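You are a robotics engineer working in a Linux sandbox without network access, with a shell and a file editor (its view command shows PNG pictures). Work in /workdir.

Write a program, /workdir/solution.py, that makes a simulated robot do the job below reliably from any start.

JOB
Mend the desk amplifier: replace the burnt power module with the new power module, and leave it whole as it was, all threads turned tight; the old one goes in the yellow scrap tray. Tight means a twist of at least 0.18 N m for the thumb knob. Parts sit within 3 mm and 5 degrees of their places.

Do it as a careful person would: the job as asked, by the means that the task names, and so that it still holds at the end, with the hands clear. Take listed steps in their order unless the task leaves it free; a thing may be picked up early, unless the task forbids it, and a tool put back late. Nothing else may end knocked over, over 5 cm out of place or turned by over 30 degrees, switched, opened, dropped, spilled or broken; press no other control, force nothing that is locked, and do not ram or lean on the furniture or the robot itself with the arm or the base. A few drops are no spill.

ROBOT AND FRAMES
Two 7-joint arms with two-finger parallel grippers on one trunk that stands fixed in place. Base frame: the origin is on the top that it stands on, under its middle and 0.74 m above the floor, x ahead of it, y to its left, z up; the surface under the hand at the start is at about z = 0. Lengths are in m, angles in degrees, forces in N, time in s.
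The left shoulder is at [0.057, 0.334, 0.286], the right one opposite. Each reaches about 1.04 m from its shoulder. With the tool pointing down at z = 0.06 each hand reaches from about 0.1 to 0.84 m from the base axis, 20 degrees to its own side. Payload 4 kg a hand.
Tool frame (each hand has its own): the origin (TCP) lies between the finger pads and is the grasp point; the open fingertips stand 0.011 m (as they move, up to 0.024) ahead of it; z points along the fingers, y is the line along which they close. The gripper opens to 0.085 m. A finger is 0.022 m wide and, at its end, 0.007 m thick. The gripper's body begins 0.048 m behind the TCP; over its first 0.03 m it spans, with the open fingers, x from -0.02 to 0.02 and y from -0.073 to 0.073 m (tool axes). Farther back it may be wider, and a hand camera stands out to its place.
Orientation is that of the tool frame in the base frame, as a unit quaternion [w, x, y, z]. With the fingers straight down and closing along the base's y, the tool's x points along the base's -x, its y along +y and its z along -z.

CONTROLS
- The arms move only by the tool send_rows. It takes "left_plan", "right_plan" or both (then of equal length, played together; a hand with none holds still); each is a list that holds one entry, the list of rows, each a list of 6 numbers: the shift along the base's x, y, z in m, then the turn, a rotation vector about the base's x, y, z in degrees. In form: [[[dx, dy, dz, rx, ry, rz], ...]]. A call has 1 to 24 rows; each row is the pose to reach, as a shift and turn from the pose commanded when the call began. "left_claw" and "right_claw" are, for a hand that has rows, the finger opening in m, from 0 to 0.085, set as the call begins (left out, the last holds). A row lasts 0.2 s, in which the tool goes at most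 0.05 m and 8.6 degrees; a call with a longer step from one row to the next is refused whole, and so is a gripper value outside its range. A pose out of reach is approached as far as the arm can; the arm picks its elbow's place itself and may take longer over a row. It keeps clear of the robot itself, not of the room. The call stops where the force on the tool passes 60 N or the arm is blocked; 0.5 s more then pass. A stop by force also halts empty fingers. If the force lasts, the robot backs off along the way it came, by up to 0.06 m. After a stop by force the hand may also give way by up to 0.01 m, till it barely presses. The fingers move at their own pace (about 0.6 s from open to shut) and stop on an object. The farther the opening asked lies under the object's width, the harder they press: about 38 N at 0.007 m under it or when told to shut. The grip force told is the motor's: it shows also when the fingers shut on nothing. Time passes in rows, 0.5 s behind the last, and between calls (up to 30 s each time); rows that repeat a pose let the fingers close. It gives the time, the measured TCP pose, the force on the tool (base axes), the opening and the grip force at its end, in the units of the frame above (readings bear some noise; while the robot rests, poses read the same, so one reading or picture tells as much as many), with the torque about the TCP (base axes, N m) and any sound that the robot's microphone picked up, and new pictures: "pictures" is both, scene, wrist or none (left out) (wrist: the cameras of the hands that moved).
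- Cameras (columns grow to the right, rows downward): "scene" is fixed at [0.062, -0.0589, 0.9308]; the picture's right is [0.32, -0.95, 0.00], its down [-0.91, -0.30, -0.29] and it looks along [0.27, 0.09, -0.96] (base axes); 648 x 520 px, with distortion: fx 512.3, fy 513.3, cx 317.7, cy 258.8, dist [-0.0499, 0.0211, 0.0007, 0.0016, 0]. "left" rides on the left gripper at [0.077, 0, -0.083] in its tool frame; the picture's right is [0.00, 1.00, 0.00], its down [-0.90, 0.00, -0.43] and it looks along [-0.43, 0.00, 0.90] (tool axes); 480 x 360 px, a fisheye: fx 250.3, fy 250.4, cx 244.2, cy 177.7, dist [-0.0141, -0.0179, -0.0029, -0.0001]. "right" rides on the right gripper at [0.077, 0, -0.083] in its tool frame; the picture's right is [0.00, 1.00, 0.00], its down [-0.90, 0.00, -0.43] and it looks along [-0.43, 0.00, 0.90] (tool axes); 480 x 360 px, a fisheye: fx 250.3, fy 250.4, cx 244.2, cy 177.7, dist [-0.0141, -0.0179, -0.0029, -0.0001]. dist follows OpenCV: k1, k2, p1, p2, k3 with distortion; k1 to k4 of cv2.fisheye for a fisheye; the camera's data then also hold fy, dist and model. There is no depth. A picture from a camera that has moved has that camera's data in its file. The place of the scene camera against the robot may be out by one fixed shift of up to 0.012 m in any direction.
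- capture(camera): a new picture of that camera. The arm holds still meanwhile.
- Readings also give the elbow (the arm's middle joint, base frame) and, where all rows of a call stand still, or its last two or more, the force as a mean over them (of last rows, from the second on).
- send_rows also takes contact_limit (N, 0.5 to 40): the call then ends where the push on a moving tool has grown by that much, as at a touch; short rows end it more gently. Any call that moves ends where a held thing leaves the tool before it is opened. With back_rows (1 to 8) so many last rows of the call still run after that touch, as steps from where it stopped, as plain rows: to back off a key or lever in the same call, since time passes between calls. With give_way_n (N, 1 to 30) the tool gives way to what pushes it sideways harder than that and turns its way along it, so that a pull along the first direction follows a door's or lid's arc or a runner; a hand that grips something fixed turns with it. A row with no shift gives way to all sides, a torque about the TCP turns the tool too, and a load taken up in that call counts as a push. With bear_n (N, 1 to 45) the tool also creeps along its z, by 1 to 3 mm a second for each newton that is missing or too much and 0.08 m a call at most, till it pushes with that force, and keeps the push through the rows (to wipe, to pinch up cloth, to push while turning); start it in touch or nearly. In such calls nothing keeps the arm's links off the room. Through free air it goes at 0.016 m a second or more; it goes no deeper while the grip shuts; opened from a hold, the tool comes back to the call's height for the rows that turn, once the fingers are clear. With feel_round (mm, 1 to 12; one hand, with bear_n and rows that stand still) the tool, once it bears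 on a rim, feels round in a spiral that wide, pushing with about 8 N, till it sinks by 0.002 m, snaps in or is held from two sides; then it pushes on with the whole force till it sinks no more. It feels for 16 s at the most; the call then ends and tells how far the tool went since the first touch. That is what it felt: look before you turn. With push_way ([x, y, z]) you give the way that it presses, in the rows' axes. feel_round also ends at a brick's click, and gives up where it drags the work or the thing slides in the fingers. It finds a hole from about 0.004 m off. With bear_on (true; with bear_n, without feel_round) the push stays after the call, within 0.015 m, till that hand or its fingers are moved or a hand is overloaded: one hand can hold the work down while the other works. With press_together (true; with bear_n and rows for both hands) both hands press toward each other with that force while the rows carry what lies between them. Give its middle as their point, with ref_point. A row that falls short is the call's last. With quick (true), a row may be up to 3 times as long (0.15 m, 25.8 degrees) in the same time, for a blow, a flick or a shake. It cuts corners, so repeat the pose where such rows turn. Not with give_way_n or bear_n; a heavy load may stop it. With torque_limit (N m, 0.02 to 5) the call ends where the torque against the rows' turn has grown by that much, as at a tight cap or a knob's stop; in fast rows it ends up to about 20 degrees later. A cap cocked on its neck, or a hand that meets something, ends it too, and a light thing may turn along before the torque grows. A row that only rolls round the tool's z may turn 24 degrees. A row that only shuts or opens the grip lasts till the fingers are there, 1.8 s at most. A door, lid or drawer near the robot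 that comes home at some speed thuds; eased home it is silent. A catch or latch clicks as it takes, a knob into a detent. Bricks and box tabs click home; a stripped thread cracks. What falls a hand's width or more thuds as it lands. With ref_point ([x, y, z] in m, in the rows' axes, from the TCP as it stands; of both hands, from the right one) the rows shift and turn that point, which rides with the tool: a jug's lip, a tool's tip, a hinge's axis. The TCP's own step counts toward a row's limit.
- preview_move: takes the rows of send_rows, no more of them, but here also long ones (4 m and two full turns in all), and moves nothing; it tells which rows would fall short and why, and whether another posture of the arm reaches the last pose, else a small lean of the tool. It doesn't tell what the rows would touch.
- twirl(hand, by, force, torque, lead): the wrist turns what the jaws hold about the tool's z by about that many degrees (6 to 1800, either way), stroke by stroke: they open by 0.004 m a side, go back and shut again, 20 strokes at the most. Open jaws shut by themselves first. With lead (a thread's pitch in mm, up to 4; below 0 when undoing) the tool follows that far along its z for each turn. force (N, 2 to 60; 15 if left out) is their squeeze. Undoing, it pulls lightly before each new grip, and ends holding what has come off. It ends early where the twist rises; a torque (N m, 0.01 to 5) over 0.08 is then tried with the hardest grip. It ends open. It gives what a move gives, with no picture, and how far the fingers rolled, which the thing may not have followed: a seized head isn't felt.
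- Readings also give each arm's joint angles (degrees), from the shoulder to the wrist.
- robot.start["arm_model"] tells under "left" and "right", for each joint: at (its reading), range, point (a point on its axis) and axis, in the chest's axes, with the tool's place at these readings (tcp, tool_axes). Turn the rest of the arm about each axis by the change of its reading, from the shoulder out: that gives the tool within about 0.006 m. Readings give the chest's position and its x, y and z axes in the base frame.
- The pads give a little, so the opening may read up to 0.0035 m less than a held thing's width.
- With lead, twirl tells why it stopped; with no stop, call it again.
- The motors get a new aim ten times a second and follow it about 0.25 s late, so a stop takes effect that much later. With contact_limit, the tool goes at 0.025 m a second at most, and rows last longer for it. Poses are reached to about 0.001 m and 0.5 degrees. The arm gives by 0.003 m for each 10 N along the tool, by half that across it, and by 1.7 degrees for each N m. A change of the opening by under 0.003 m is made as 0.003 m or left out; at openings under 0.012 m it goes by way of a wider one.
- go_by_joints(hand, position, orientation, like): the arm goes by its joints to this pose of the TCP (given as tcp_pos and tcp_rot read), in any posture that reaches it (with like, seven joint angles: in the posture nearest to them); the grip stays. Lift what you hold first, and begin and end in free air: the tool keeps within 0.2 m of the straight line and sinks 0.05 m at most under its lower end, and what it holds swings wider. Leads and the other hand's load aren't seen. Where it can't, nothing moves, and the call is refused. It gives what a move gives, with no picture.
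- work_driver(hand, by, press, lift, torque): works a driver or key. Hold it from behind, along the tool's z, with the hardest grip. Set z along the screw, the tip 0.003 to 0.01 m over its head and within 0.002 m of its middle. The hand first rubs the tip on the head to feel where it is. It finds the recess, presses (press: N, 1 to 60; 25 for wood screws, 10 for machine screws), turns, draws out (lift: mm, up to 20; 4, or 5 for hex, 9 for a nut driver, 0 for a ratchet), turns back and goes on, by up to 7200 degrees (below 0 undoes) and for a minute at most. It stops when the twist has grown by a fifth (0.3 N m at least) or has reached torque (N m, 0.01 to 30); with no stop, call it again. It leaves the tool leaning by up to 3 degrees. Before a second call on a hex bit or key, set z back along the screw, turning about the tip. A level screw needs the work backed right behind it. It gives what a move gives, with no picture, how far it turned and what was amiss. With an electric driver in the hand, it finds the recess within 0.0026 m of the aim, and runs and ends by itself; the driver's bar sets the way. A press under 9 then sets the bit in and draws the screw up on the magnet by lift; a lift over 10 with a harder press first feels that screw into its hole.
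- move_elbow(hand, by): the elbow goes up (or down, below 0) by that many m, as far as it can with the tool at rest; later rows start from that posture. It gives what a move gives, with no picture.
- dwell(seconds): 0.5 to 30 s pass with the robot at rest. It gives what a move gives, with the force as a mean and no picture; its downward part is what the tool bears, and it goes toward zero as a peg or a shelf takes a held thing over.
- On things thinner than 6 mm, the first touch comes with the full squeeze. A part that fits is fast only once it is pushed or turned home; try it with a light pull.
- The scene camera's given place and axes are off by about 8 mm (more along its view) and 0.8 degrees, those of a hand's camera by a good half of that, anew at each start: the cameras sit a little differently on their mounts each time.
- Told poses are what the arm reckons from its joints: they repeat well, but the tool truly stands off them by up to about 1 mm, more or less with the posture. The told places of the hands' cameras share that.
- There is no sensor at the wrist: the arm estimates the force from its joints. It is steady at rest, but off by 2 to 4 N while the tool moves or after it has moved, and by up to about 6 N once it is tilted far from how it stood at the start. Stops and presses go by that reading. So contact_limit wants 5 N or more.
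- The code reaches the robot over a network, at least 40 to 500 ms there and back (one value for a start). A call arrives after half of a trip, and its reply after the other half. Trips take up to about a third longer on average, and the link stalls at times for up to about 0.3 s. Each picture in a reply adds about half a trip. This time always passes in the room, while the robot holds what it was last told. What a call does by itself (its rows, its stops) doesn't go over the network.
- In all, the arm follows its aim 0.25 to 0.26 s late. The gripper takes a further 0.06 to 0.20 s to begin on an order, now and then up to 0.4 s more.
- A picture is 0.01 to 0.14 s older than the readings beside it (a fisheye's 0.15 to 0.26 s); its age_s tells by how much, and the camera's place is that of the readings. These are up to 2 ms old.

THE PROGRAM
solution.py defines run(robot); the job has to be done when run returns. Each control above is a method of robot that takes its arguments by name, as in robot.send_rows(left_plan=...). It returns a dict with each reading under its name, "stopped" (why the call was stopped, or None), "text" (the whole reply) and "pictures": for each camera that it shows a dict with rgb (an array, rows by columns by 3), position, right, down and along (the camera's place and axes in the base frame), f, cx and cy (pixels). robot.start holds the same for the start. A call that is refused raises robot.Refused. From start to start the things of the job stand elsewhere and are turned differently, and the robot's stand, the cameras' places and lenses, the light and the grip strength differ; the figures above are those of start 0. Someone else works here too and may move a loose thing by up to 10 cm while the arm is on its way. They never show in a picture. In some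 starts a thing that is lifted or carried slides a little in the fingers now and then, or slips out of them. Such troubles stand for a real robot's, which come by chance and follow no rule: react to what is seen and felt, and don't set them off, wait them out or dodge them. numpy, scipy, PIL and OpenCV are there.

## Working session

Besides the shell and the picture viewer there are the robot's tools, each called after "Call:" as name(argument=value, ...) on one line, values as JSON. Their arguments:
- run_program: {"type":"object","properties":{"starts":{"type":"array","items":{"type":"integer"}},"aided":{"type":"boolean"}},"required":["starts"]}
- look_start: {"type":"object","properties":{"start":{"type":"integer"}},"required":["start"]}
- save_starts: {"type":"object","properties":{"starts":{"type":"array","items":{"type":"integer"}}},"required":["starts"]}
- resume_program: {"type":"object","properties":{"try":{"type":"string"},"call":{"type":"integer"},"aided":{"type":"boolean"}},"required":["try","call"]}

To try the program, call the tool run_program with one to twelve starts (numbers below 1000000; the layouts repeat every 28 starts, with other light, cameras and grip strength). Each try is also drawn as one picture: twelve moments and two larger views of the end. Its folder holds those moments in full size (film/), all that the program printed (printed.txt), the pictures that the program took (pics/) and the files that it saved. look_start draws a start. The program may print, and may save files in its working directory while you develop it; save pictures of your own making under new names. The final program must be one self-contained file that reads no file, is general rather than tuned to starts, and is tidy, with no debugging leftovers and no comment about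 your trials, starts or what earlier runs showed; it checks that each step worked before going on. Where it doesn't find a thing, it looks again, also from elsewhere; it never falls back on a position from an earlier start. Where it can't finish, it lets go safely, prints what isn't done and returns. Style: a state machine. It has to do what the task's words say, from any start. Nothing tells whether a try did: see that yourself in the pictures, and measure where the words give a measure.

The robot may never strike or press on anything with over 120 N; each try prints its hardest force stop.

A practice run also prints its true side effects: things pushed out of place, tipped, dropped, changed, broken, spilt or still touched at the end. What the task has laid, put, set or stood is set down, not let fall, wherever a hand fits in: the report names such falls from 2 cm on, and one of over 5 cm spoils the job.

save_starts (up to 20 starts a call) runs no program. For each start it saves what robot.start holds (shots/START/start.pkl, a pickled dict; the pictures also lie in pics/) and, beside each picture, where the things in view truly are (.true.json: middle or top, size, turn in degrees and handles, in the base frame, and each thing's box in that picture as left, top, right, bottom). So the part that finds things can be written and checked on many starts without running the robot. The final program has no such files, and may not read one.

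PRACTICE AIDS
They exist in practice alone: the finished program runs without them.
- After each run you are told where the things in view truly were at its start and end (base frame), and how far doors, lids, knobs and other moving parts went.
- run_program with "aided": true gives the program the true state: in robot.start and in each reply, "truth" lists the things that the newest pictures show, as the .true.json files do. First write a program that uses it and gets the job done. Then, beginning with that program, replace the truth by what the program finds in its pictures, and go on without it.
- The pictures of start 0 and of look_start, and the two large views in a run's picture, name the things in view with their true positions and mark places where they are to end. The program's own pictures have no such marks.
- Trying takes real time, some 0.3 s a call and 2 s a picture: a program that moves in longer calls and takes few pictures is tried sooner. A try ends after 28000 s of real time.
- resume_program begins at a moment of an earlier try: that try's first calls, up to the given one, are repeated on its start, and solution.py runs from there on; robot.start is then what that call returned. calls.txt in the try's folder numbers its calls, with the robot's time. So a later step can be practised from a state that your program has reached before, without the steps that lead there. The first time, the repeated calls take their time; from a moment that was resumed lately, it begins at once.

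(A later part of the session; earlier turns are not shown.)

```bash
cd /workdir && cat dev/src/22_things.py dev/src/24_find.py
```

```text
# ---------------------------------------------------------------- the things

@dataclass(eq=False)
class Grip:
    """The tool's pose in a thing's own frame, and the finger opening before and in the hold."""
    pose: np.ndarray
    opening: float
    width: float

    def leaning(self):
        """The same hold with the hand leant either way, for cramped places."""
        return [Grip(self.pose @ twist([0, 0, 0, 0, lean, 0]), self.opening, self.width) for lean in (-14, 14)]


@dataclass(eq=False)
class Thing:
    """What a thing looks like, how it is held, and where it is."""
    name: str
    size: tuple                 # of the box that the arms keep out of
    tint: tuple                 # mix of log colours that is 0 on the table and 1 or more on the thing
    level: float                # height at which that colour shows
    outline: np.ndarray
    details: np.ndarray = field(default_factory=lambda: np.zeros((0, 11)))
    solids: tuple = ()          # boxes that can hide its own edges
    body: tuple = ()            # boxes that hide what lies behind it
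    period: float = 180         # the least turn after which it looks the same; 0 if it is round
    grips: list = ()            # holds that serve for fitting it
    spare_grips: list = ()      # holds that only serve for shifting it
    hover: float = 0.095        # the height of its foot at which it is carried
    stand_off: float = 0.0      # how far a hand that holds it must draw back to see beneath it
    carrier: object = None      # the thing or hand that it moves with
    offset: np.ndarray = field(default_factory=upright)     # its pose on the carrier, or else in the base frame
    lost: bool = True

    @property
    def edges(self):
        return np.vstack([self.outline, self.details])

    @property
    def pose(self):
        return self.offset if self.carrier is None else self.carrier.pose @ self.offset

    @property
    def base(self):
        return self.carrier if isinstance(self.carrier, Thing) else self

    def put(self, offset, carrier=None):
        self.offset, self.carrier, self.lost = offset, carrier, False

    def seen_at(self, pose):
        """Take over a measured pose, with the turn nearest to the former one among those that look alike."""
        turn = wrapped(yaw_of(self.pose) - yaw_of(pose))
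        pose = pose @ upright(yaw=self.period * round(turn / self.period) if self.period else turn)
        self.lost = False
        self.base.put(pose if self.carrier is None else pose @ inverse(self.offset))

    def lift(self, pose=None):
        """How far it has to rise from this pose, or from where it is, to be carried."""
        return self.hover - (self.pose if pose is None else pose)[2, 3]

    def footprint(self):
        """Points spread over its foot."""
        x, y = (np.linspace(-side / 2, side / 2, 2 + int(side / 0.015)) for side in self.size[:2])
        return np.stack(np.meshgrid(x, y, [0.0]), axis=-1).reshape(-1, 3)

    def balls(self, pose):
        """Balls along the rim of its foot."""
        half = np.array(self.size[:2]) / 2 - 0.005
        rim = rectangle(*half, 0.005, BRIGHT, spacing=0.015)[:, :3]
        corners = np.array([(1, 1, 0), (1, -1, 0), (-1, 1, 0), (-1, -1, 0)]) * [*half, 0] + [0, 0, 0.005]
        centres = placed(pose, np.vstack([rim, corners]))
        return np.column_stack([centres, np.full(len(centres), 0.005)])


YELLOW = (0.0, 1.4, -1.4)
LID_SEAT = upright(z=0.042)
KNOB_SEAT = upright(z=0.068)
THREAD_START = upright(z=0.0735)
MODULE_SEAT = upright(x=0.040, z=0.007)
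WINDINGS = np.array([(x, y, 0.03) for x in (-0.056, -0.048, -0.04) for y in (-0.016, 0.016)])
TRAY_FLOOR = 0.004


def make_case():
    capacitors = [circle(0.0065, 0.0325, (-1.0, 0.0, 0.0), count=14, middle=(-0.004, y)) for y in (-0.034, 0.034)]
    return Thing("amplifier", (0.15, 0.135, 0.082), (-1.6, 1.2, -0.3), 0.045,
                 rectangle(0.0718, 0.0518, 0.0493, (1.0, 0.0, 0.0)), np.vstack(capacitors))


def make_lid():
    vents = [straight((side * 0.038, y, 0.0101), (side * 0.064, y, 0.0101), DARK_BLUE, LINE, spacing=0.006)
             for side in (-1, 1) for y in np.linspace(-0.036, 0.036, 10)]
    ridge = ((-0.026, -0.045, 0.0095), (0.026, 0.045, 0.026))
    grips = [Grip(pointing_down(z=0.0325, yaw=yaw), 0.075, 0.052) for yaw in (90, -90)]
    return Thing("lid", (0.15, 0.11, 0.026), (-2.3, -0.3, 1.7), 0.013,
                 rectangle(0.075, 0.055, 0.0095, (1.0, 0.0, -0.85), drop=0.003), np.vstack(vents),
                 solids=(ridge,), body=(ridge, ((-0.078, -0.058, 0.0), (0.078, 0.058, 0.012))),
                 grips=grips, spare_grips=[spare for grip in grips for spare in grip.leaning()],
                 hover=0.12, stand_off=0.055)


def make_knob():
    grips = [Grip(pointing_down(z=0.0245, yaw=yaw), 0.05, 0.0272) for yaw in range(0, 360, 45)]
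    return Thing("thumb knob", (0.028, 0.028, 0.014), (-0.2, -0.2, -0.2), 0.011,
                 circle(0.0139, 0.014, (-0.3, 0.8, 0.5), drop=0.0092, count=36), circle(0.003, 0.014, BRIGHT, count=14),
                 body=(((-0.016, -0.016, 0.0), (0.016, 0.016, 0.015)),), period=0,
                 grips=grips, spare_grips=[spare for grip in grips for spare in grip.leaning()])


def make_module(name, board):
    fins = [straight((x, -0.017, 0.035), (x, 0.009, 0.035), BRIGHT, LINE, spacing=0.004)
            for x in np.linspace(-0.0142, 0.0142, 7)]
    capacitors = [circle(0.0032, 0.021, np.negative(BRIGHT), count=10, middle=(x, 0.019)) for x in (-0.011, 0.011)]
    heat_sink = ((-0.015, -0.017, 0.0106), (0.015, 0.009, 0.0345))
    grips = [Grip(pointing_down(y=-0.004, z=0.046, yaw=yaw), 0.046, 0.0258) for yaw in (0, 180)]
    crosswise = [Grip(pointing_down(y=-0.004, z=0.046, yaw=yaw), 0.048, 0.030) for yaw in (90, -90)]
    return Thing(name, (0.042, 0.054, 0.035), (4.0, -5.0, 1.0), 0.011,
                 rectangle(0.021, 0.027, 0.01, board, drop=0.0007), np.vstack(fins + capacitors),
                 solids=(heat_sink,), body=(heat_sink, ((-0.023, -0.029, 0.0), (0.023, 0.029, 0.012))), period=360,
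                 grips=grips, spare_grips=crosswise + [spare for grip in grips + crosswise for spare in grip.leaning()])


def make_tray():
    return Thing("scrap tray", (0.12, 0.10, 0.04), YELLOW, 0.02,
                 rectangle(0.0597, 0.0497, 0.024, (-0.3, -0.5, 1.0), drop=0.0045))


# ---------------------------------------------------------------- finding

class Grid:
    """Square cells over a part of the table."""

    def __init__(self, middle, half, cell):
        self.cell = cell
        x, y = (centre + np.arange(-reach, reach, cell) for centre, reach in zip(middle, half))
        self.points = np.stack(np.meshgrid(x, y, [0.0], indexing="ij"), axis=-1)[:, :, 0]

    def project(self, view, height):
        """The view's log colours at the cells, lifted to that height, and which cells it shows."""
        points = self.points.reshape(-1, 3) + [0, 0, height]
        colours = view.colours(view.pixels(points).reshape(*self.points.shape[:2], 2))
        return log_colour(colours), view.shows(points).reshape(self.points.shape[:2])

    def covered_by(self, pose, size, margin=0.0):
        return np.all(np.abs(placed(inverse(pose), self.points)[..., :2]) < np.array(size[:2]) / 2 + margin, axis=2)

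    def read(self, values, points):
        index = np.rint((points[..., :2] - self.points[0, 0, :2]) / self.cell).astype(int)
        index = np.clip(index, 0, np.array(values.shape) - 1)
        return values[index[..., 0], index[..., 1]]


WORK_AREA = Grid((0.17, 0.0), (0.15, 0.3), 0.01)
GROUND = Grid((0.2, 0.0), (0.36, 0.48), 0.003)


def log_colour(colours):
    return np.log(np.maximum(colours, 0) + 8)


def table_colour(view):
    """The log colour of the bare table: the brighter part of what the view shows of the work area."""
    logs, seen = WORK_AREA.project(view, 0.0)
    logs = logs[seen] if seen.sum() > 60 else log_colour(view.rgb[:180:6, ::6]).reshape(-1, 3)
    brightness = logs.mean(axis=1)
    low, high = np.percentile(brightness, [45, 85])
    return np.median(logs[(brightness >= low) & (brightness <= high)], axis=0)


def template(thing, yaw, cell):
    """Weights that reward the thing's colour on its foot and any other in a band around it."""
    half = np.array(thing.size[:2]) / 2 if thing.period == 0 else np.abs(thing.outline[:, :2]).max(axis=0)
    band = 0.008 + 0.15 * half.min()
    count = int(np.hypot(*(half + band)) / cell)
    steps = np.arange(-count, count + 1) * cell
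    points = placed(upright(yaw=-yaw), np.stack(np.meshgrid(steps, steps, [0.0], indexing="ij"), axis=-1)[:, :, 0])
    if thing.period == 0:
        beyond = np.linalg.norm(points, axis=2) - half[0]
    else:
        beyond = (np.abs(points[..., :2]) - half).max(axis=2)
    inside, around = beyond < 0, (beyond > 0.001) & (beyond < band)
    return np.float32(0.5 * inside / inside.sum() - 0.5 * around / around.sum())


def likely_poses(thing, views, grid, height, barred, count=4):
    """The places where the colours best fit the thing's shape, each with a score of at most 1."""
    total, seen_by = 0.0, 0
    for view in views:
        logs, seen = grid.project(view, height + thing.level)
        total = total + seen * (2 * np.clip((logs - table_colour(view)) @ thing.tint, 0, 1) - 1)
        seen_by = seen_by + seen
    likeness = np.float32(total / np.maximum(seen_by, 1))
    yaws = np.arange(0, 180, 6) if thing.period else [0]
    scores = np.array([cv2.filter2D(likeness, -1, template(thing, yaw, grid.cell), borderType=cv2.BORDER_CONSTANT)
                       for yaw in yaws])
    best = np.where(barred, -1, scores.max(axis=0))
    for _ in range(count):
        cell = np.unravel_index(best.argmax(), best.shape)
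        if best[cell] < 0.12:
            return
        yield upright(*grid.points[cell][:2], height, yaws[scores[:, cell[0], cell[1]].argmax()]), best[cell]
        best[np.linalg.norm(grid.points - grid.points[cell], axis=2) < 0.7 * thing.size[0]] = -1


def share_tinted(view, points, tint):
    """The share of the points that are in view and have that tint."""
    logs = log_colour(view.colours(view.pixels(points)[None])[0]) - table_colour(view)
    return float(np.mean(np.clip(logs @ tint, 0, 1) * view.shows(points)))


def share_shown(view, thing, pose):
    return view.shows(placed(pose, thing.edges[:, :3])).mean()


def fit_near(thing, view, guess, turns=(0,)):
    """The best fit near the guess, tried with these turns; height and tilt stay as they are."""
    spread = ON_GROUND if view.hand.calibrated else ROUGHLY_ON_GROUND
    fits = [fit_pose([view], thing, guess @ upright(yaw=turn), spread, reaches)
            for turn in turns for reaches in (WIDE, NARROW)]
    pose, support = max(fits, key=lambda fit: fit[1] - 2e-4 * turned_apart(fit[0], guess))
    return slid_to(guess, pose), support


def turns_to_try(thing):
    """Colour alone gives the turn of a small thing only roughly, and not which end is which."""
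    return [turn + half for turn in (0, -20, 20, 90) for half in (0, 180)] if thing.period == 360 else [0]


def find(thing, views, grid, height, barred):
    """The pose at which these views show the thing standing at that height, and the share of edges for it."""
    best, best_merit = (None, 0.0), 0.0
    for guess, score in likely_poses(thing, views, grid, height, barred):
        shares = [share_shown(view, thing, guess) for view in views]
        for index in np.argsort(shares)[::-1][:4]:
            if shares[index] > 0.45:
                pose, support = fit_near(thing, views[index], guess, turns_to_try(thing))
                merit = score + support * math.sqrt(shares[index])
                if apart(pose, guess) < 0.025 and support > 0.55 and merit > best_merit:
                    best, best_merit = (pose, support), merit
    return best


IN_FINGERS = (3e-4, 2e-4, 0.004, 0.3, 2.0, 0.3)
PADS = upright(z=0.017)


def fit_load(view, thing, gripped):
    """The offset in the tool of a thing that was gripped with that offset and may since have slid and tipped."""
    fits = [fit_pose([view], thing, view.tool @ gripped, IN_FINGERS, NARROW, view.tool @ PADS, (0, 0, slide, 0, 0, 0))
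            for slide in np.arange(-0.002, 0.0125, 0.002)]
    pose, support = max(fits, key=lambda fit: fit[1] - 10 * np.linalg.norm(fit[0][:3, 3] - thing.pose[:3, 3]))
    return inverse(view.tool) @ pose, support


def open_ground(views, things):
    """For each cell of GROUND, its distance to the nearest spot not seen to be bare table or one of the things."""
    known = np.any([GROUND.covered_by(thing.pose, thing.size, 0.03) for thing in things], axis=0)
    bare = known.copy()
    disc = cv2.getStructuringElement(cv2.MORPH_ELLIPSE, (7, 7))
    for view in views:
        logs, seen = GROUND.project(view, 0.0)
        logs = cv2.GaussianBlur(logs - table_colour(view), (0, 0), 0.7).astype(np.float32)
        brightness = logs.mean(axis=2)
        plain = np.abs(logs - brightness[..., None]).max(axis=2) < 0.06
        plain &= cv2.morphologyEx(brightness, cv2.MORPH_GRADIENT, np.ones((3, 3))) < 0.11
        plain &= brightness > -0.8
        labels = cv2.connectedComponents(cv2.erode(np.uint8(plain & seen | known), disc), connectivity=4)[1]
        bare |= cv2.dilate(np.uint8(np.isin(labels, labels[known & (labels > 0)])), disc) > 0
    inside, outside = (cv2.distanceTransform(np.uint8(mask), cv2.DIST_L2, 5) for mask in (bare, ~bare))
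    return (inside - outside) * GROUND.cell
```

```bash
cd /workdir && cat dev/src/30_body.py
```

```text
# ---------------------------------------------------------------- moving

LEAST_GAP = 0.006


class Link:
    """The robot and its latest reply."""

    def __init__(self, robot):
        self.robot, self.reply = robot, robot.start

    def call(self, control, **arguments):
        try:
            self.reply = getattr(self.robot, control)(**arguments)
        except self.robot.Refused as refusal:
            raise Refusal(f"{control} was refused: {refusal}") from None
        return self.reply


@dataclass
class Stance:
    """How well an arm can work somewhere, and the posture to begin from."""
    merit: float = -np.inf
    gap: float = -np.inf
    posture: np.ndarray = None

    @property
    def usable(self):
        return self.gap > LEAST_GAP


class Hand:
    """One arm with its gripper and camera."""

    MARGIN = np.array([0.02, 0.02, 0.02, 0.015, 0.015])
    SWIVELS = np.arange(-60.0, 61.0, 10.0)

    def __init__(self, link, room, name):
        self.link, self.room, self.name = link, room, name
        self.arm = Arm(link.reply, name)
        self.other = None
        self.aim = self.pose            # the pose last commanded, from which rows count
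        self.lens = None                # the camera's pose in the tool frame
        self.calibrated = False
        self.gripped, self.held_width = None, 0.0       # the load's offset and width when the fingers closed
        self.sounds = ""                # what was heard since the hand last rose

    def reading(self, what):
        return self.link.reply[f"{self.name}_{what}"]

    @property
    def pose(self):
        w, x, y, z = self.reading("tcp_rot")
        return frame(self.reading("tcp_pos"), Rotation.from_quat([x, y, z, w]).as_matrix())

    @property
    def posture(self):
        return np.array(self.reading("joint angles"))

    @property
    def parked_posture(self):
        return np.append(self.arm.parked()[:6], self.posture[6])

    @property
    def opening(self):
        return self.reading("gripper_width")

    @property
    def load(self):
        return next((thing for thing in self.room.things if thing.carrier is self), None)

    # Planning

    def gaps(self, postures, other_posture, touching=(), opening=None, load=None):
        """Clearances of this arm in these postures, with what it holds or would hold."""
        if load is None and self.load is not None:
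            load = self.load.balls(self.load.offset)
        centres, radii = self.arm.balls(postures, self.opening if opening is None else opening, load)
        others, sizes = self.other.arm.balls(other_posture, self.other.opening)
        return self.room.clearances(centres, radii, (others[0], sizes), touching)

    def _best_of(self, courses, **circumstances):
        """The best of several courses of postures, given as an array: stage, course, joint."""
        courses = np.array(courses)
        steady = np.all(np.abs(np.diff(courses, axis=0, prepend=courses[:1])) < 100, axis=(0, 2))
        courses = courses[:, steady & (self.arm.slack(courses).min(axis=0) > 0)]
        if not courses.size:
            return Stance()
        gaps = np.array([self.gaps(stage, self.other.parked_posture, **circumstances) for stage in courses]).min(axis=0)
        least = gaps[:, :4].min(axis=1)
        slack = np.minimum(4 * self.arm.slack(courses), 165 - np.abs(courses[..., ::2]).max(axis=2)).min(axis=0)
        merit = np.minimum(gaps, 0.04).sum(axis=1) + 3 * np.minimum(least - 0.012, 0)
        merit += 2e-3 * np.minimum(slack - 20, 0) - 1e-4 * np.abs(courses[..., 2]).mean(axis=0)
        best = merit.argmax()
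        return Stance(merit[best], least[best], courses[0, best])

    def effort(self, stance):
        """What it takes from a stance's merit that this arm must get there and the other one out of the way."""
        moves = stance.posture - self.posture, self.other.parked_posture - self.other.posture
        return 1e-4 * np.abs(moves).max(axis=1).sum()

    def stance(self, goals, **circumstances):
        """How best to hold the elbow while the tool goes through these poses."""
        return self._best_of([self.arm.solve(goal, self.SWIVELS) for goal in goals], **circumstances)

    def twirl_stance(self, spot, rise, way, **circumstances):
        """How to begin above a spot so that the elbow stays clear through the half-turn strokes of a twirl."""
        stages = []
        for pose in (raised(spot, rise), spot):
            stages.append(self.arm.solve(pose, self.SWIVELS))
            stages[-1][:, 6] = -75 * way * self.arm.signs[6]
        stages = [stage[~np.isnan(stages).any(axis=(0, 2))] for stage in stages]
        if not stages[0].size:
            return Stance()
        for _ in range(9):
            goals = self.arm.chain(stages[-1])[2] @ upright(yaw=20 * way)
            stages.append(self.arm.nearer(self.arm.nearer(stages[-1], goals)[0], goals)[0])
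        return self._best_of(stages, **circumstances)

    def _detours(self, a, b, count=150):
        """Postures to go by: the tool pointing down between the two ends and, with empty fingers, any."""
        chance = np.random.default_rng(0)
        share = chance.uniform(0, 1, (count, 1))
        between = a + share * (b - a)
        ends = self.arm.chain([a, b])[2][:, :3, 3]
        spots = ends[0] + share * (ends[1] - ends[0]) + chance.normal(0, 0.06, (count, 3))
        spots[:, 2] = ends[:, 2].min() + chance.uniform(0, 0.25 if self.load is None else 0.1, count)
        vias = self.arm.solve(np.array([pointing_down(*spot) for spot in spots]), chance.normal(0, 25, count))
        vias[:, 6] = between[:, 6]
        if self.load is None:
            vias = np.vstack([vias, between + chance.normal(0, 25, (count, 7))])
        vias = vias[self.arm.slack(vias) > 2]
        return vias[np.argsort(np.linalg.norm(vias - a, axis=1) + np.linalg.norm(vias - b, axis=1))]

    def plan(self, goal):
        """Postures that lead to the goal posture, nowhere much tighter than at the two ends."""
        def gaps(postures):
            return self.gaps(postures, self.other.posture)

        def free(a, b):
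            return bool(np.all(gaps(np.linspace(a, b, 2 + int(np.abs(b - a).max() / 3))) >= needed))

        here = self.posture
        for leeway in (0.003, 0.008):
            needed = np.minimum(self.MARGIN, gaps(np.array([here, goal])).min(axis=0)) - leeway
            if free(here, goal):
                return [goal]
            vias = self._detours(here, goal)
            firsts, lasts = [], []
            for via in vias[np.all(gaps(vias) >= needed, axis=1)][:80]:
                first, last = free(here, via), free(via, goal)
                if first and last:
                    return [via, goal]
                firsts += [via] * first
                lasts += [via] * last
            for first in firsts[:8]:
                for last in lasts[:8]:
                    if free(first, last):
                        return [first, last, goal]
        raise Trouble(f"the {self.name} arm has no free way")

    # Acting

    def travel(self, goal):
        """Go to a posture by the joints, once the other arm is out of the way."""
        self.other.park()
        self._follow(self.plan(goal))

    def park(self):
        if np.abs(self.posture - self.parked_posture).max() > 8:
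            self._follow(self.plan(self.parked_posture))

    def _follow(self, postures):
        for posture in postures:
            self._leg(self.posture, posture)

    def _leg(self, a, b, halvings=0):
        """One straight move of the joints, split where the tool would stray far from its own straight line."""
        tools = self.arm.chain(np.linspace(a, b, 11))[2]
        path = tools[:, :3, 3]
        stray = np.linalg.norm(path - np.linspace(path[0], path[-1], 11), axis=1).max()
        sag = min(path[0, 2], path[-1, 2]) - path[:, 2].min()
        if (stray < 0.13 and sag < 0.03) or halvings == 3:
            x, y, z, w = Rotation.from_matrix(tools[-1, :3, :3]).as_quat()
            try:
                reply = self.link.call("go_by_joints", hand=self.name, position=path[-1].tolist(),
                                       orientation=[w, x, y, z], like=b.tolist())
            except Refusal:
                if halvings == 3:
                    raise
            else:
                self.aim = self.pose if reply["stopped"] else tools[-1]
                self.check_load()
                if reply["stopped"]:
                    raise Trouble(f"the {self.name} arm stopped on its way: {reply['stopped']}")
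                return
        self._leg(a, (a + b) / 2, halvings + 1)
        self._leg((a + b) / 2, b, halvings + 1)

    def glide(self, goal, step=0.015, **options):
        """Move the tool in a straight line, by about that step for each row; gives why it stopped short, if it did."""
        start = self.aim
        turn = Rotation.from_matrix(goal[:3, :3] @ start[:3, :3].T).as_rotvec(degrees=True)
        shift = goal[:3, 3] - start[:3, 3]
        count = int(np.clip(math.ceil(max(np.linalg.norm(shift) / step, np.linalg.norm(turn) / 5)), 1, 24))
        rows = np.linspace(0, [*shift, *turn], count + 1)[1:]
        reply = self.link.call("send_rows", **{f"{self.name}_plan": [rows.tolist()]}, **options)
        stopped = reply["stopped"]
        self.sounds += str(reply.get("heard") or "")
        share = np.clip((self.pose - start)[:3, 3] @ shift / max(shift @ shift, 1e-12), 0, 1) if stopped else 1.0
        self.aim = frame(start[:3, 3] + share * shift, twist([0, 0, 0, *share * turn])[:3, :3] @ start[:3, :3])
        self.check_load()
        return stopped

    def reach(self, goal):
        """Glide through free air, and make sure that the tool gets there."""
        for _ in range(3):
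            stopped = self.glide(goal)
            miss = np.linalg.norm(self.pose[:3, 3] - goal[:3, 3])
            if not stopped and miss < 0.0018 and turned_apart(self.pose, goal) < 1:
                return
            self.aim = self.pose
            if stopped or miss > 0.01:
                raise Trouble(f"the {self.name} hand fell short: {stopped or 'out of reach'}")

    def lower(self, goal, force, step=0.0012):
        """Go down toward the goal until the push has grown by that force; True if the tool met something."""
        if self.glide(goal, step, contact_limit=force):
            return True
        short = self.pose[2, 3] - goal[2, 3]
        if short > 0.002:
            self.glide(raised(goal, short))
        return short > 0.002

    def rise(self, height, step=0.01):
        """Go straight up to that height of the TCP."""
        if self.aim[2, 3] < height - 0.002:
            self.glide(raised(self.aim, height - self.aim[2, 3]), step)
            self.sounds = ""

    def set_fingers(self, opening):
        if abs(opening - self.opening) > 0.003:
            self.glide(self.aim, **{f"{self.name}_claw": opening})

    def take(self, thing, grip, pose):
        """Close the fingers on a thing that has this pose; they draw it to the middle between them."""
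        self.set_fingers(grip.width - 0.012)
        if abs(self.opening - grip.width) > 0.003:
            self.set_fingers(grip.opening)
            raise Trouble(f"the fingers did not close on the {thing.name} as they should")
        x, _, z = placed(inverse(self.pose), (pose @ grip.pose)[:3, 3])
        self.gripped, self.held_width = upright(x=x, z=z) @ inverse(grip.pose), self.opening
        thing.put(self.gripped, self)

    def let_go(self, offset, carrier=None):
        """Open the fingers on the load, which stays with that offset on that carrier."""
        self.load.put(offset, carrier)
        self.set_fingers(self.held_width + 0.018)

    def check_load(self):
        thing = self.load
        slipped = "left the tool" in (self.link.reply["stopped"] or "") or self.opening < self.held_width - 0.005
        if thing is not None and slipped:
            thing.put(levelled(thing.pose, 0.0))
            thing.lost = True
            raise Trouble(f"the {thing.name} slipped out of the fingers")

    def twirl(self, end, most, **options):
        """Twirl for up to so many degrees; gives how far it went, and whether it stopped for the reason given."""
        rolled, stopped = 0.0, None
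        while rolled < most and not stopped:
            reply = self.link.call("twirl", hand=self.name, **options)
            self.aim = self.pose
            rolled += abs(reply["fingers rolled"])
            stopped = reply["stopped"] or not reply["fingers rolled"] and "no progress"
        return rolled, end in (stopped or "")

    def look(self):
        """Take a picture, and note from it how the load sits in the fingers."""
        picture = self.link.robot.capture(camera=self.name)["pictures"][self.name]
        if self.lens is None:
            axes = Rotation.from_matrix(np.column_stack([picture[key] for key in ("right", "down", "along")]))
            self.lens = inverse(self.pose) @ frame(picture["position"], axes.as_matrix())
        view = View(picture, self)
        if self.load is not None:
            offset, support = fit_load(view, self.load, self.gripped)
            if support > 0.4:
                self.load.put(offset, self)
                view.load_pose = self.load.pose
        return view
```

```bash
cd /workdir && cat dev/src/40_bench.py
```

```text
# ---------------------------------------------------------------- skills

LAST_LOOK = 0.03        # height above the goal from which the hand looks once more


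@dataclass
class Fitting:
    """How a part goes onto its seat; heights count from there."""
    closer_looks: tuple         # heights from which to look again on the way down
    approach: float             # the height from which to feel the way
    leeway: float               # how high it may stay and yet be in
    asides: list                # shifts and turns to try where it catches


def ring(radius, count):
    return [(radius * math.cos(angle), radius * math.sin(angle), 0) for angle in np.arange(count) * math.tau / count]


MODULE_FITTING = Fitting((0.05,), 0.02, 0.0055, [(0, 0, 0), *ring(0.0012, 6), *ring(0.0024, 8)])
LID_FITTING = Fitting((), 0.038, 0.0035, [(0, 0, 0), *ring(0.0012, 6), (0, 0, 1), (0, 0, -1)])
KNOB_FITTING = Fitting((), 0.014, 0.0035, [(0, 0, 0), *ring(0.0012, 6), *ring(0.0024, 10)])


class Bench:
    """The two hands, what is known about the things, and the skills to find and handle them."""

    LOOKOUTS = ((0.19, 0.0, 0.34), (0.22, -0.15, 0.28), (0.22, 0.15, 0.28))

    def __init__(self, robot):
        self.link = Link(robot)
        self.case, self.lid, self.knob, self.tray = make_case(), make_lid(), make_knob(), make_tray()
        self.old, self.new = make_module("burnt module", NOT_DARK_RED), make_module("new module", NOT_RED)
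        self.lid.put(LID_SEAT, self.case)
        self.knob.put(KNOB_SEAT, self.case)
        self.old.put(MODULE_SEAT, self.case)
        self.room = Room([self.case, self.tray, self.lid, self.new, self.old, self.knob])
        self.hands = [Hand(self.link, self.room, name) for name in HANDS]
        self.hands[0].other, self.hands[1].other = self.hands[::-1]
        self.overviews = []
        self.last_hold, self.failed_holds, self.taken_spots = None, [], []

    def face_of(self, thing):
        """What shows where a thing is: for the amplifier and its parts, the lid or else the open case."""
        if thing.base is self.case:
            return self.lid if self.lid.carrier is self.case else self.case
        return thing.base

    # Looking

    def look_round(self, hand, spot, yaw=0.0, count=4):
        """Views from one spot, between which only the last joint turns, by quarter turns as far as there is room."""
        stance = hand.stance([pointing_down(*spot, yaw)])
        if not stance.usable:
            return []
        rolls = np.clip(sorted(wrapped(stance.posture[6] + np.arange(0, 360, 90)), key=abs), -168, 168)
        postures = np.array([[*stance.posture[:6], roll] for roll in rolls])
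        postures = postures[hand.gaps(postures, hand.other.parked_posture)[:, :4].min(axis=1) > LEAST_GAP][:count]
        views = []
        for posture in sorted(postures, key=lambda posture: posture[6], reverse=bool(hand.posture[6] > 0)):
            hand.travel(posture)
            views.append(hand.look())
        return views

    def recognise(self, thing, views, near=False):
        """The pose of a thing in these views, where no other thing stands, and the share of edges for it."""
        grid = Grid(thing.pose[:2, 3], (0.2, 0.2), 0.002) if near else GROUND
        barred = np.zeros(grid.points.shape[:2], bool)
        for other in self.room.standing(but=[thing]):
            barred |= grid.covered_by(other.pose, other.size, 0.005)
        if self.room.open_ground is not None:
            barred |= GROUND.read(self.room.open_ground, grid.points) < -0.03
        return find(thing, views, grid, thing.pose[2, 3], barred)

    def notice(self, thing, views, near=False):
        """Take over the thing's pose if the views show it; True if they do."""
        face = self.face_of(thing)
        pose = self.recognise(face, views, near)[0] if views else None
        if pose is not None:
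            face.seen_at(pose)
        return pose is not None

    def search(self, thing):
        """Look round the place where the thing was last, then from one lookout after the other."""
        for spot in ((*thing.pose[:2, 3], 0.2), *self.LOOKOUTS):
            hand = max(self.hands, key=lambda hand: hand.stance([pointing_down(*spot)]).merit)
            if self.notice(thing, self.look_round(hand, spot)):
                return
        raise Trouble(f"the {thing.name} is nowhere to be seen")

    def calibrate(self, hand, high_views):
        """Find how the hand's camera sits, on the closed amplifier seen from high up and from close by."""
        high = self.lid.pose, high_views
        hand.lens = fit_lens(self.lid, [high])[0]
        low_views = self.look_round(hand, (*self.lid.pose[:2, 3], 0.14), count=3)
        if len(low_views) < 2 or not self.notice(self.case, low_views, near=True):
            raise Trouble("the amplifier was not seen from close by")
        for _ in range(2):
            hand.lens, support = fit_lens(self.lid, [high, (self.lid.pose, low_views)])
        if support < 0.8:
            raise Trouble(f"the views of the {hand.name} camera do not agree")
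        hand.calibrated = True
        self.notice(self.case, low_views, near=True)

    def map_ground(self):
        self.room.open_ground = open_ground(self.overviews, self.room.standing())

    def track(self, hand, thing):
        """Look, and bring the thing's pose up to date; gives the view."""
        view, face = hand.look(), self.face_of(thing)
        both_ends = face.period == 360 and hand.pose[2, 3] > 0.12 and share_shown(view, face, face.pose) > 0.95
        pose, support = fit_near(face, view, face.pose, (0, 180) if both_ends else (0,))
        if support < 0.7:
            pose, support = max((pose, support), self.recognise(face, [view], near=True), key=lambda fit: fit[1])
        if support < 0.55:
            thing.base.lost = True
            raise Trouble(f"the {thing.base.name} is no longer where it was")
        face.seen_at(pose)
        return view

    def confirm(self, hand, thing, tolerance):
        """Look, and make sure that a thing just let go is where it was put."""
        view = self.track(hand, thing)
        if self.face_of(thing) is not thing:
            pose, support = fit_near(thing, view, thing.pose)
            if support < 0.4 or apart(pose, thing.pose) > tolerance:
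                thing.put(levelled(thing.pose, 0.0))
                thing.lost = True
                raise Trouble(f"the {thing.name} is not where it was put")

    def look_at(self, thing):
        """Look straight down on a thing, with whichever hand gets there best."""
        choices = []
        for hand in self.hands:
            for yaw in range(0, 360, 90):
                stance = hand.stance([thing.pose @ pointing_down(z=0.16 - thing.pose[2, 3], yaw=yaw)])
                if stance.usable:
                    choices.append((stance.merit - hand.effort(stance), hand, stance))
        if not choices:
            raise Trouble(f"no hand can get above the {thing.name}")
        _, hand, stance = max(choices, key=lambda choice: choice[0])
        hand.travel(stance.posture)
        return self.track(hand, thing)

    def home_in(self, hand, thing, goal, vantages):
        """Go to each vantage (back, up) from the goal, and look at the thing there until it is seen at rest."""
        for back, up in vantages:
            for _ in range(4):
                aim = goal()
                hand.reach(raised(aim @ upright(x=-back), up))
                self.track(hand, thing)
                if apart(goal(), aim) > 0.02 or turned_apart(goal(), aim) > 20:
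                    raise Moved(f"the {thing.base.name} stands elsewhere now")
                if apart(goal(), aim) < 0.002 and turned_apart(goal(), aim) < 2:
                    break
            else:
                raise Moved(f"the {thing.base.name} does not keep still")

    # Choosing

    def free_spots(self, thing, reserved=()):
        """Poses for a thing on the bare table, with their merits: well clear of all else, and not far off."""
        free = self.room.open_ground > 0
        for other in self.room.standing(but=[thing] if thing.carrier is None else []):
            free &= ~GROUND.covered_by(other.pose, other.size)
        for hand in self.hands:
            free &= np.linalg.norm(GROUND.points[..., :2] - hand.arm.shoulder[:2], axis=2) > 0.08
        for pose, size in (*reserved, *self.taken_spots):
            free &= ~GROUND.covered_by(pose, size, 0.01)
        clearance = cv2.distanceTransform(np.uint8(free), cv2.DIST_L2, 5) * GROUND.cell
        middles = GROUND.points[::4, ::4].reshape(-1, 3)
        yaws = np.arange(0, 180, 30)
        gaps = np.array([GROUND.read(clearance, middles[:, None] + placed(upright(yaw=yaw), thing.footprint())).min(1)
                         for yaw in yaws])
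        merits = 2 * np.minimum(gaps, 0.04) - 0.25 * np.linalg.norm(middles - self.case.pose[:3, 3], axis=1)
        merits[gaps < 0.008] = -np.inf
        spots = []
        while len(spots) < 24 and np.isfinite(merits.max()):
            turn, cell = np.unravel_index(merits.argmax(), merits.shape)
            spots += [(merits[turn, cell], upright(*middles[cell], yaws[turn] + half)) for half in (0, 180)]
            merits[:, np.linalg.norm(middles - middles[cell], axis=1) < 0.035] = -np.inf
        return spots

    def tray_spots(self):
        return [(0.0, self.tray.pose @ upright(z=TRAY_FLOOR, yaw=yaw)) for yaw in range(0, 360, 45)]

    @staticmethod
    def best_spot(hand, thing, offset, spots, touching=()):
        """Of these (merit, pose) pairs, the one to which the hand can best bring a thing held with that offset."""
        best = (-np.inf, None, Stance())
        for merit, pose in spots:
            goal = pose @ inverse(offset)
            way = [raised(goal @ upright(x=-back), thing.lift(pose)) for back in (thing.stand_off, 0.0)] + [goal]
            stance = hand.stance(way, touching=touching, opening=0.06, load=thing.balls(offset))
            if stance.usable:
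                merit += stance.merit - hand.effort(stance) / 2
                best = max(best, (merit, pose, stance), key=lambda choice: choice[0])
        return best

    def best_grip(self, thing, grips, spots, touching):
        """The hand, grip and stance that serve best to take a thing and bring it to one of the spots; or None."""
        choices = []
        for hand in self.hands:
            for grip in grips:
                goal = thing.pose @ grip.pose
                stance = hand.stance([raised(goal, thing.lift()), goal], touching=[thing], opening=grip.opening)
                if stance.usable:
                    merit = stance.merit - hand.effort(stance) - 0.03 * self.failed_holds.count((hand, grip))
                    choices.append((merit, hand, grip, stance))
        choices.sort(key=lambda choice: -choice[0])
        rated = [(merit + self.best_spot(hand, thing, inverse(grip.pose), spots, touching)[0], hand, grip, stance)
                 for merit, hand, grip, stance in choices[:10]]
        best = max(rated, key=lambda choice: choice[0], default=[-np.inf])
        return best[1:] if np.isfinite(best[0]) else None

    # Handling

    def fetch(self, thing, spots, touching=()):
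        """Get the thing into a hand that can bring it to one of the spots; out of a cramped place, in two moves."""
        if isinstance(thing.carrier, Hand):
            return thing.carrier
        choice = self.best_grip(thing, thing.grips, spots, [thing, *touching])
        if choice is not None:
            return self.pick(thing, *choice)
        choice = self.best_grip(thing, [*thing.grips, *thing.spare_grips], self.free_spots(thing), [thing])
        if choice is None:
            raise Trouble(f"no hand can get at the {thing.name}")
        self.put_aside(self.pick(thing, *choice))
        raise Moved(f"the {thing.name} was shifted to where it can be gripped")

    def pick(self, thing, hand, grip, stance):
        def goal():
            return thing.pose @ grip.pose

        self.last_hold = hand, grip
        hand.set_fingers(grip.opening)
        hand.travel(stance.posture)
        self.home_in(hand, thing, goal, [(0, thing.lift()), (0, LAST_LOOK)])
        self.come_down(hand, goal(), thing)
        hand.take(thing, grip, thing.pose)
        self.lift_out(hand)
        return hand

    @staticmethod
    def lift_out(hand):
        """Raise the load, at first slowly, to where it is carried, and see how it sits."""
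        height = hand.pose[2, 3] + hand.load.lift()
        hand.rise(hand.pose[2, 3] + 0.02, 0.002)
        hand.rise(height)
        hand.look()

    @staticmethod
    def come_down(hand, goal, thing):
        """Bring the open fingers from the last look down round the thing."""
        hand.reach(raised(goal, LAST_LOOK - 0.005))
        if hand.lower(goal, 10, 0.003) and hand.pose[2, 3] > goal[2, 3] + 0.002:
            raise Trouble(f"the fingers met something above the {thing.name}")

    @staticmethod
    def touch_down(hand, goal, pose, leeway):
        """Lower the load until it bears on something; True if it is then within leeway of the pose's height."""
        if not hand.lower(raised(goal, -0.014), 8):
            raise Trouble(f"the {hand.load.name} did not come to rest")
        if hand.load.pose[2, 3] > pose[2, 3] + leeway:
            hand.look()
        return hand.load.pose[2, 3] < pose[2, 3] + leeway

    def set_down(self, hand, pose, carrier=None):
        """Lower the load from above this pose until it rests there, let go and draw back."""
        thing = hand.load
        goal = pose @ inverse(thing.offset)
        hand.reach(raised(goal, hand.pose[2, 3] - goal[2, 3]))
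        hand.lower(raised(goal, 0.012), 10, 0.005)
        if not self.touch_down(hand, goal, pose, 0.008):
            self.taken_spots.append((pose, thing.size))
            raise Trouble(f"something lies where the {thing.name} was to go")
        rest = levelled(thing.pose, pose[2, 3])
        hand.let_go(rest if carrier is None else inverse(carrier.pose) @ rest, carrier)
        hand.rise(goal[2, 3] + thing.lift(pose))
        self.confirm(hand, thing, 0.015)

    def put_aside(self, hand):
        """Set the load down on the bare table, leaving room for the lid if that is yet to come off."""
        thing, reserved = hand.load, []
        if self.lid.carrier is self.case and self.old.carrier is self.case:
            reserved = [(pose, self.lid.size) for _, pose in self.free_spots(self.lid)[:1]]
        _, pose, stance = self.best_spot(hand, thing, thing.offset, self.free_spots(thing, reserved))
        if pose is None:
            raise Trouble(f"there is no free spot for the {thing.name}")
        hand.travel(stance.posture)
        self.set_down(hand, pose)

    def fit_in(self, thing, fitting, seats):
        """Bring a thing onto one of these seats on the amplifier; gives the hand, which still holds it.

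        Where it catches, the hand draws back, looks again and tries a little aside.
        """
        spots = [(0.0, self.case.pose @ seat) for seat in seats]
        hand = self.fetch(thing, spots, [self.case])
        _, pose, stance = self.best_spot(hand, thing, thing.offset, spots, [self.case])
        if pose is None:
            raise Trouble(f"the {hand.name} hand cannot bring the {thing.name} to its place")
        seat = inverse(self.case.pose) @ pose
        hand.travel(stance.posture)
        vantages = [(thing.stand_off, thing.lift(seat)), *((0, up) for up in fitting.closer_looks)]
        for x, y, yaw in [(0, 0, 0), *fitting.asides]:
            def goal():
                return self.case.pose @ seat @ upright(x, y, 0, yaw) @ inverse(thing.offset)

            self.home_in(hand, self.case, goal, vantages)
            vantages = vantages[-1:]
            height = raised(goal(), vantages[0][1])
            hand.reach(height)
            hand.reach(raised(goal(), fitting.approach))
            if self.touch_down(hand, goal(), seat, fitting.leeway):
                return hand
            hand.rise(height[2, 3])
        raise Trouble(f"the {thing.name} did not go into its place")
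```

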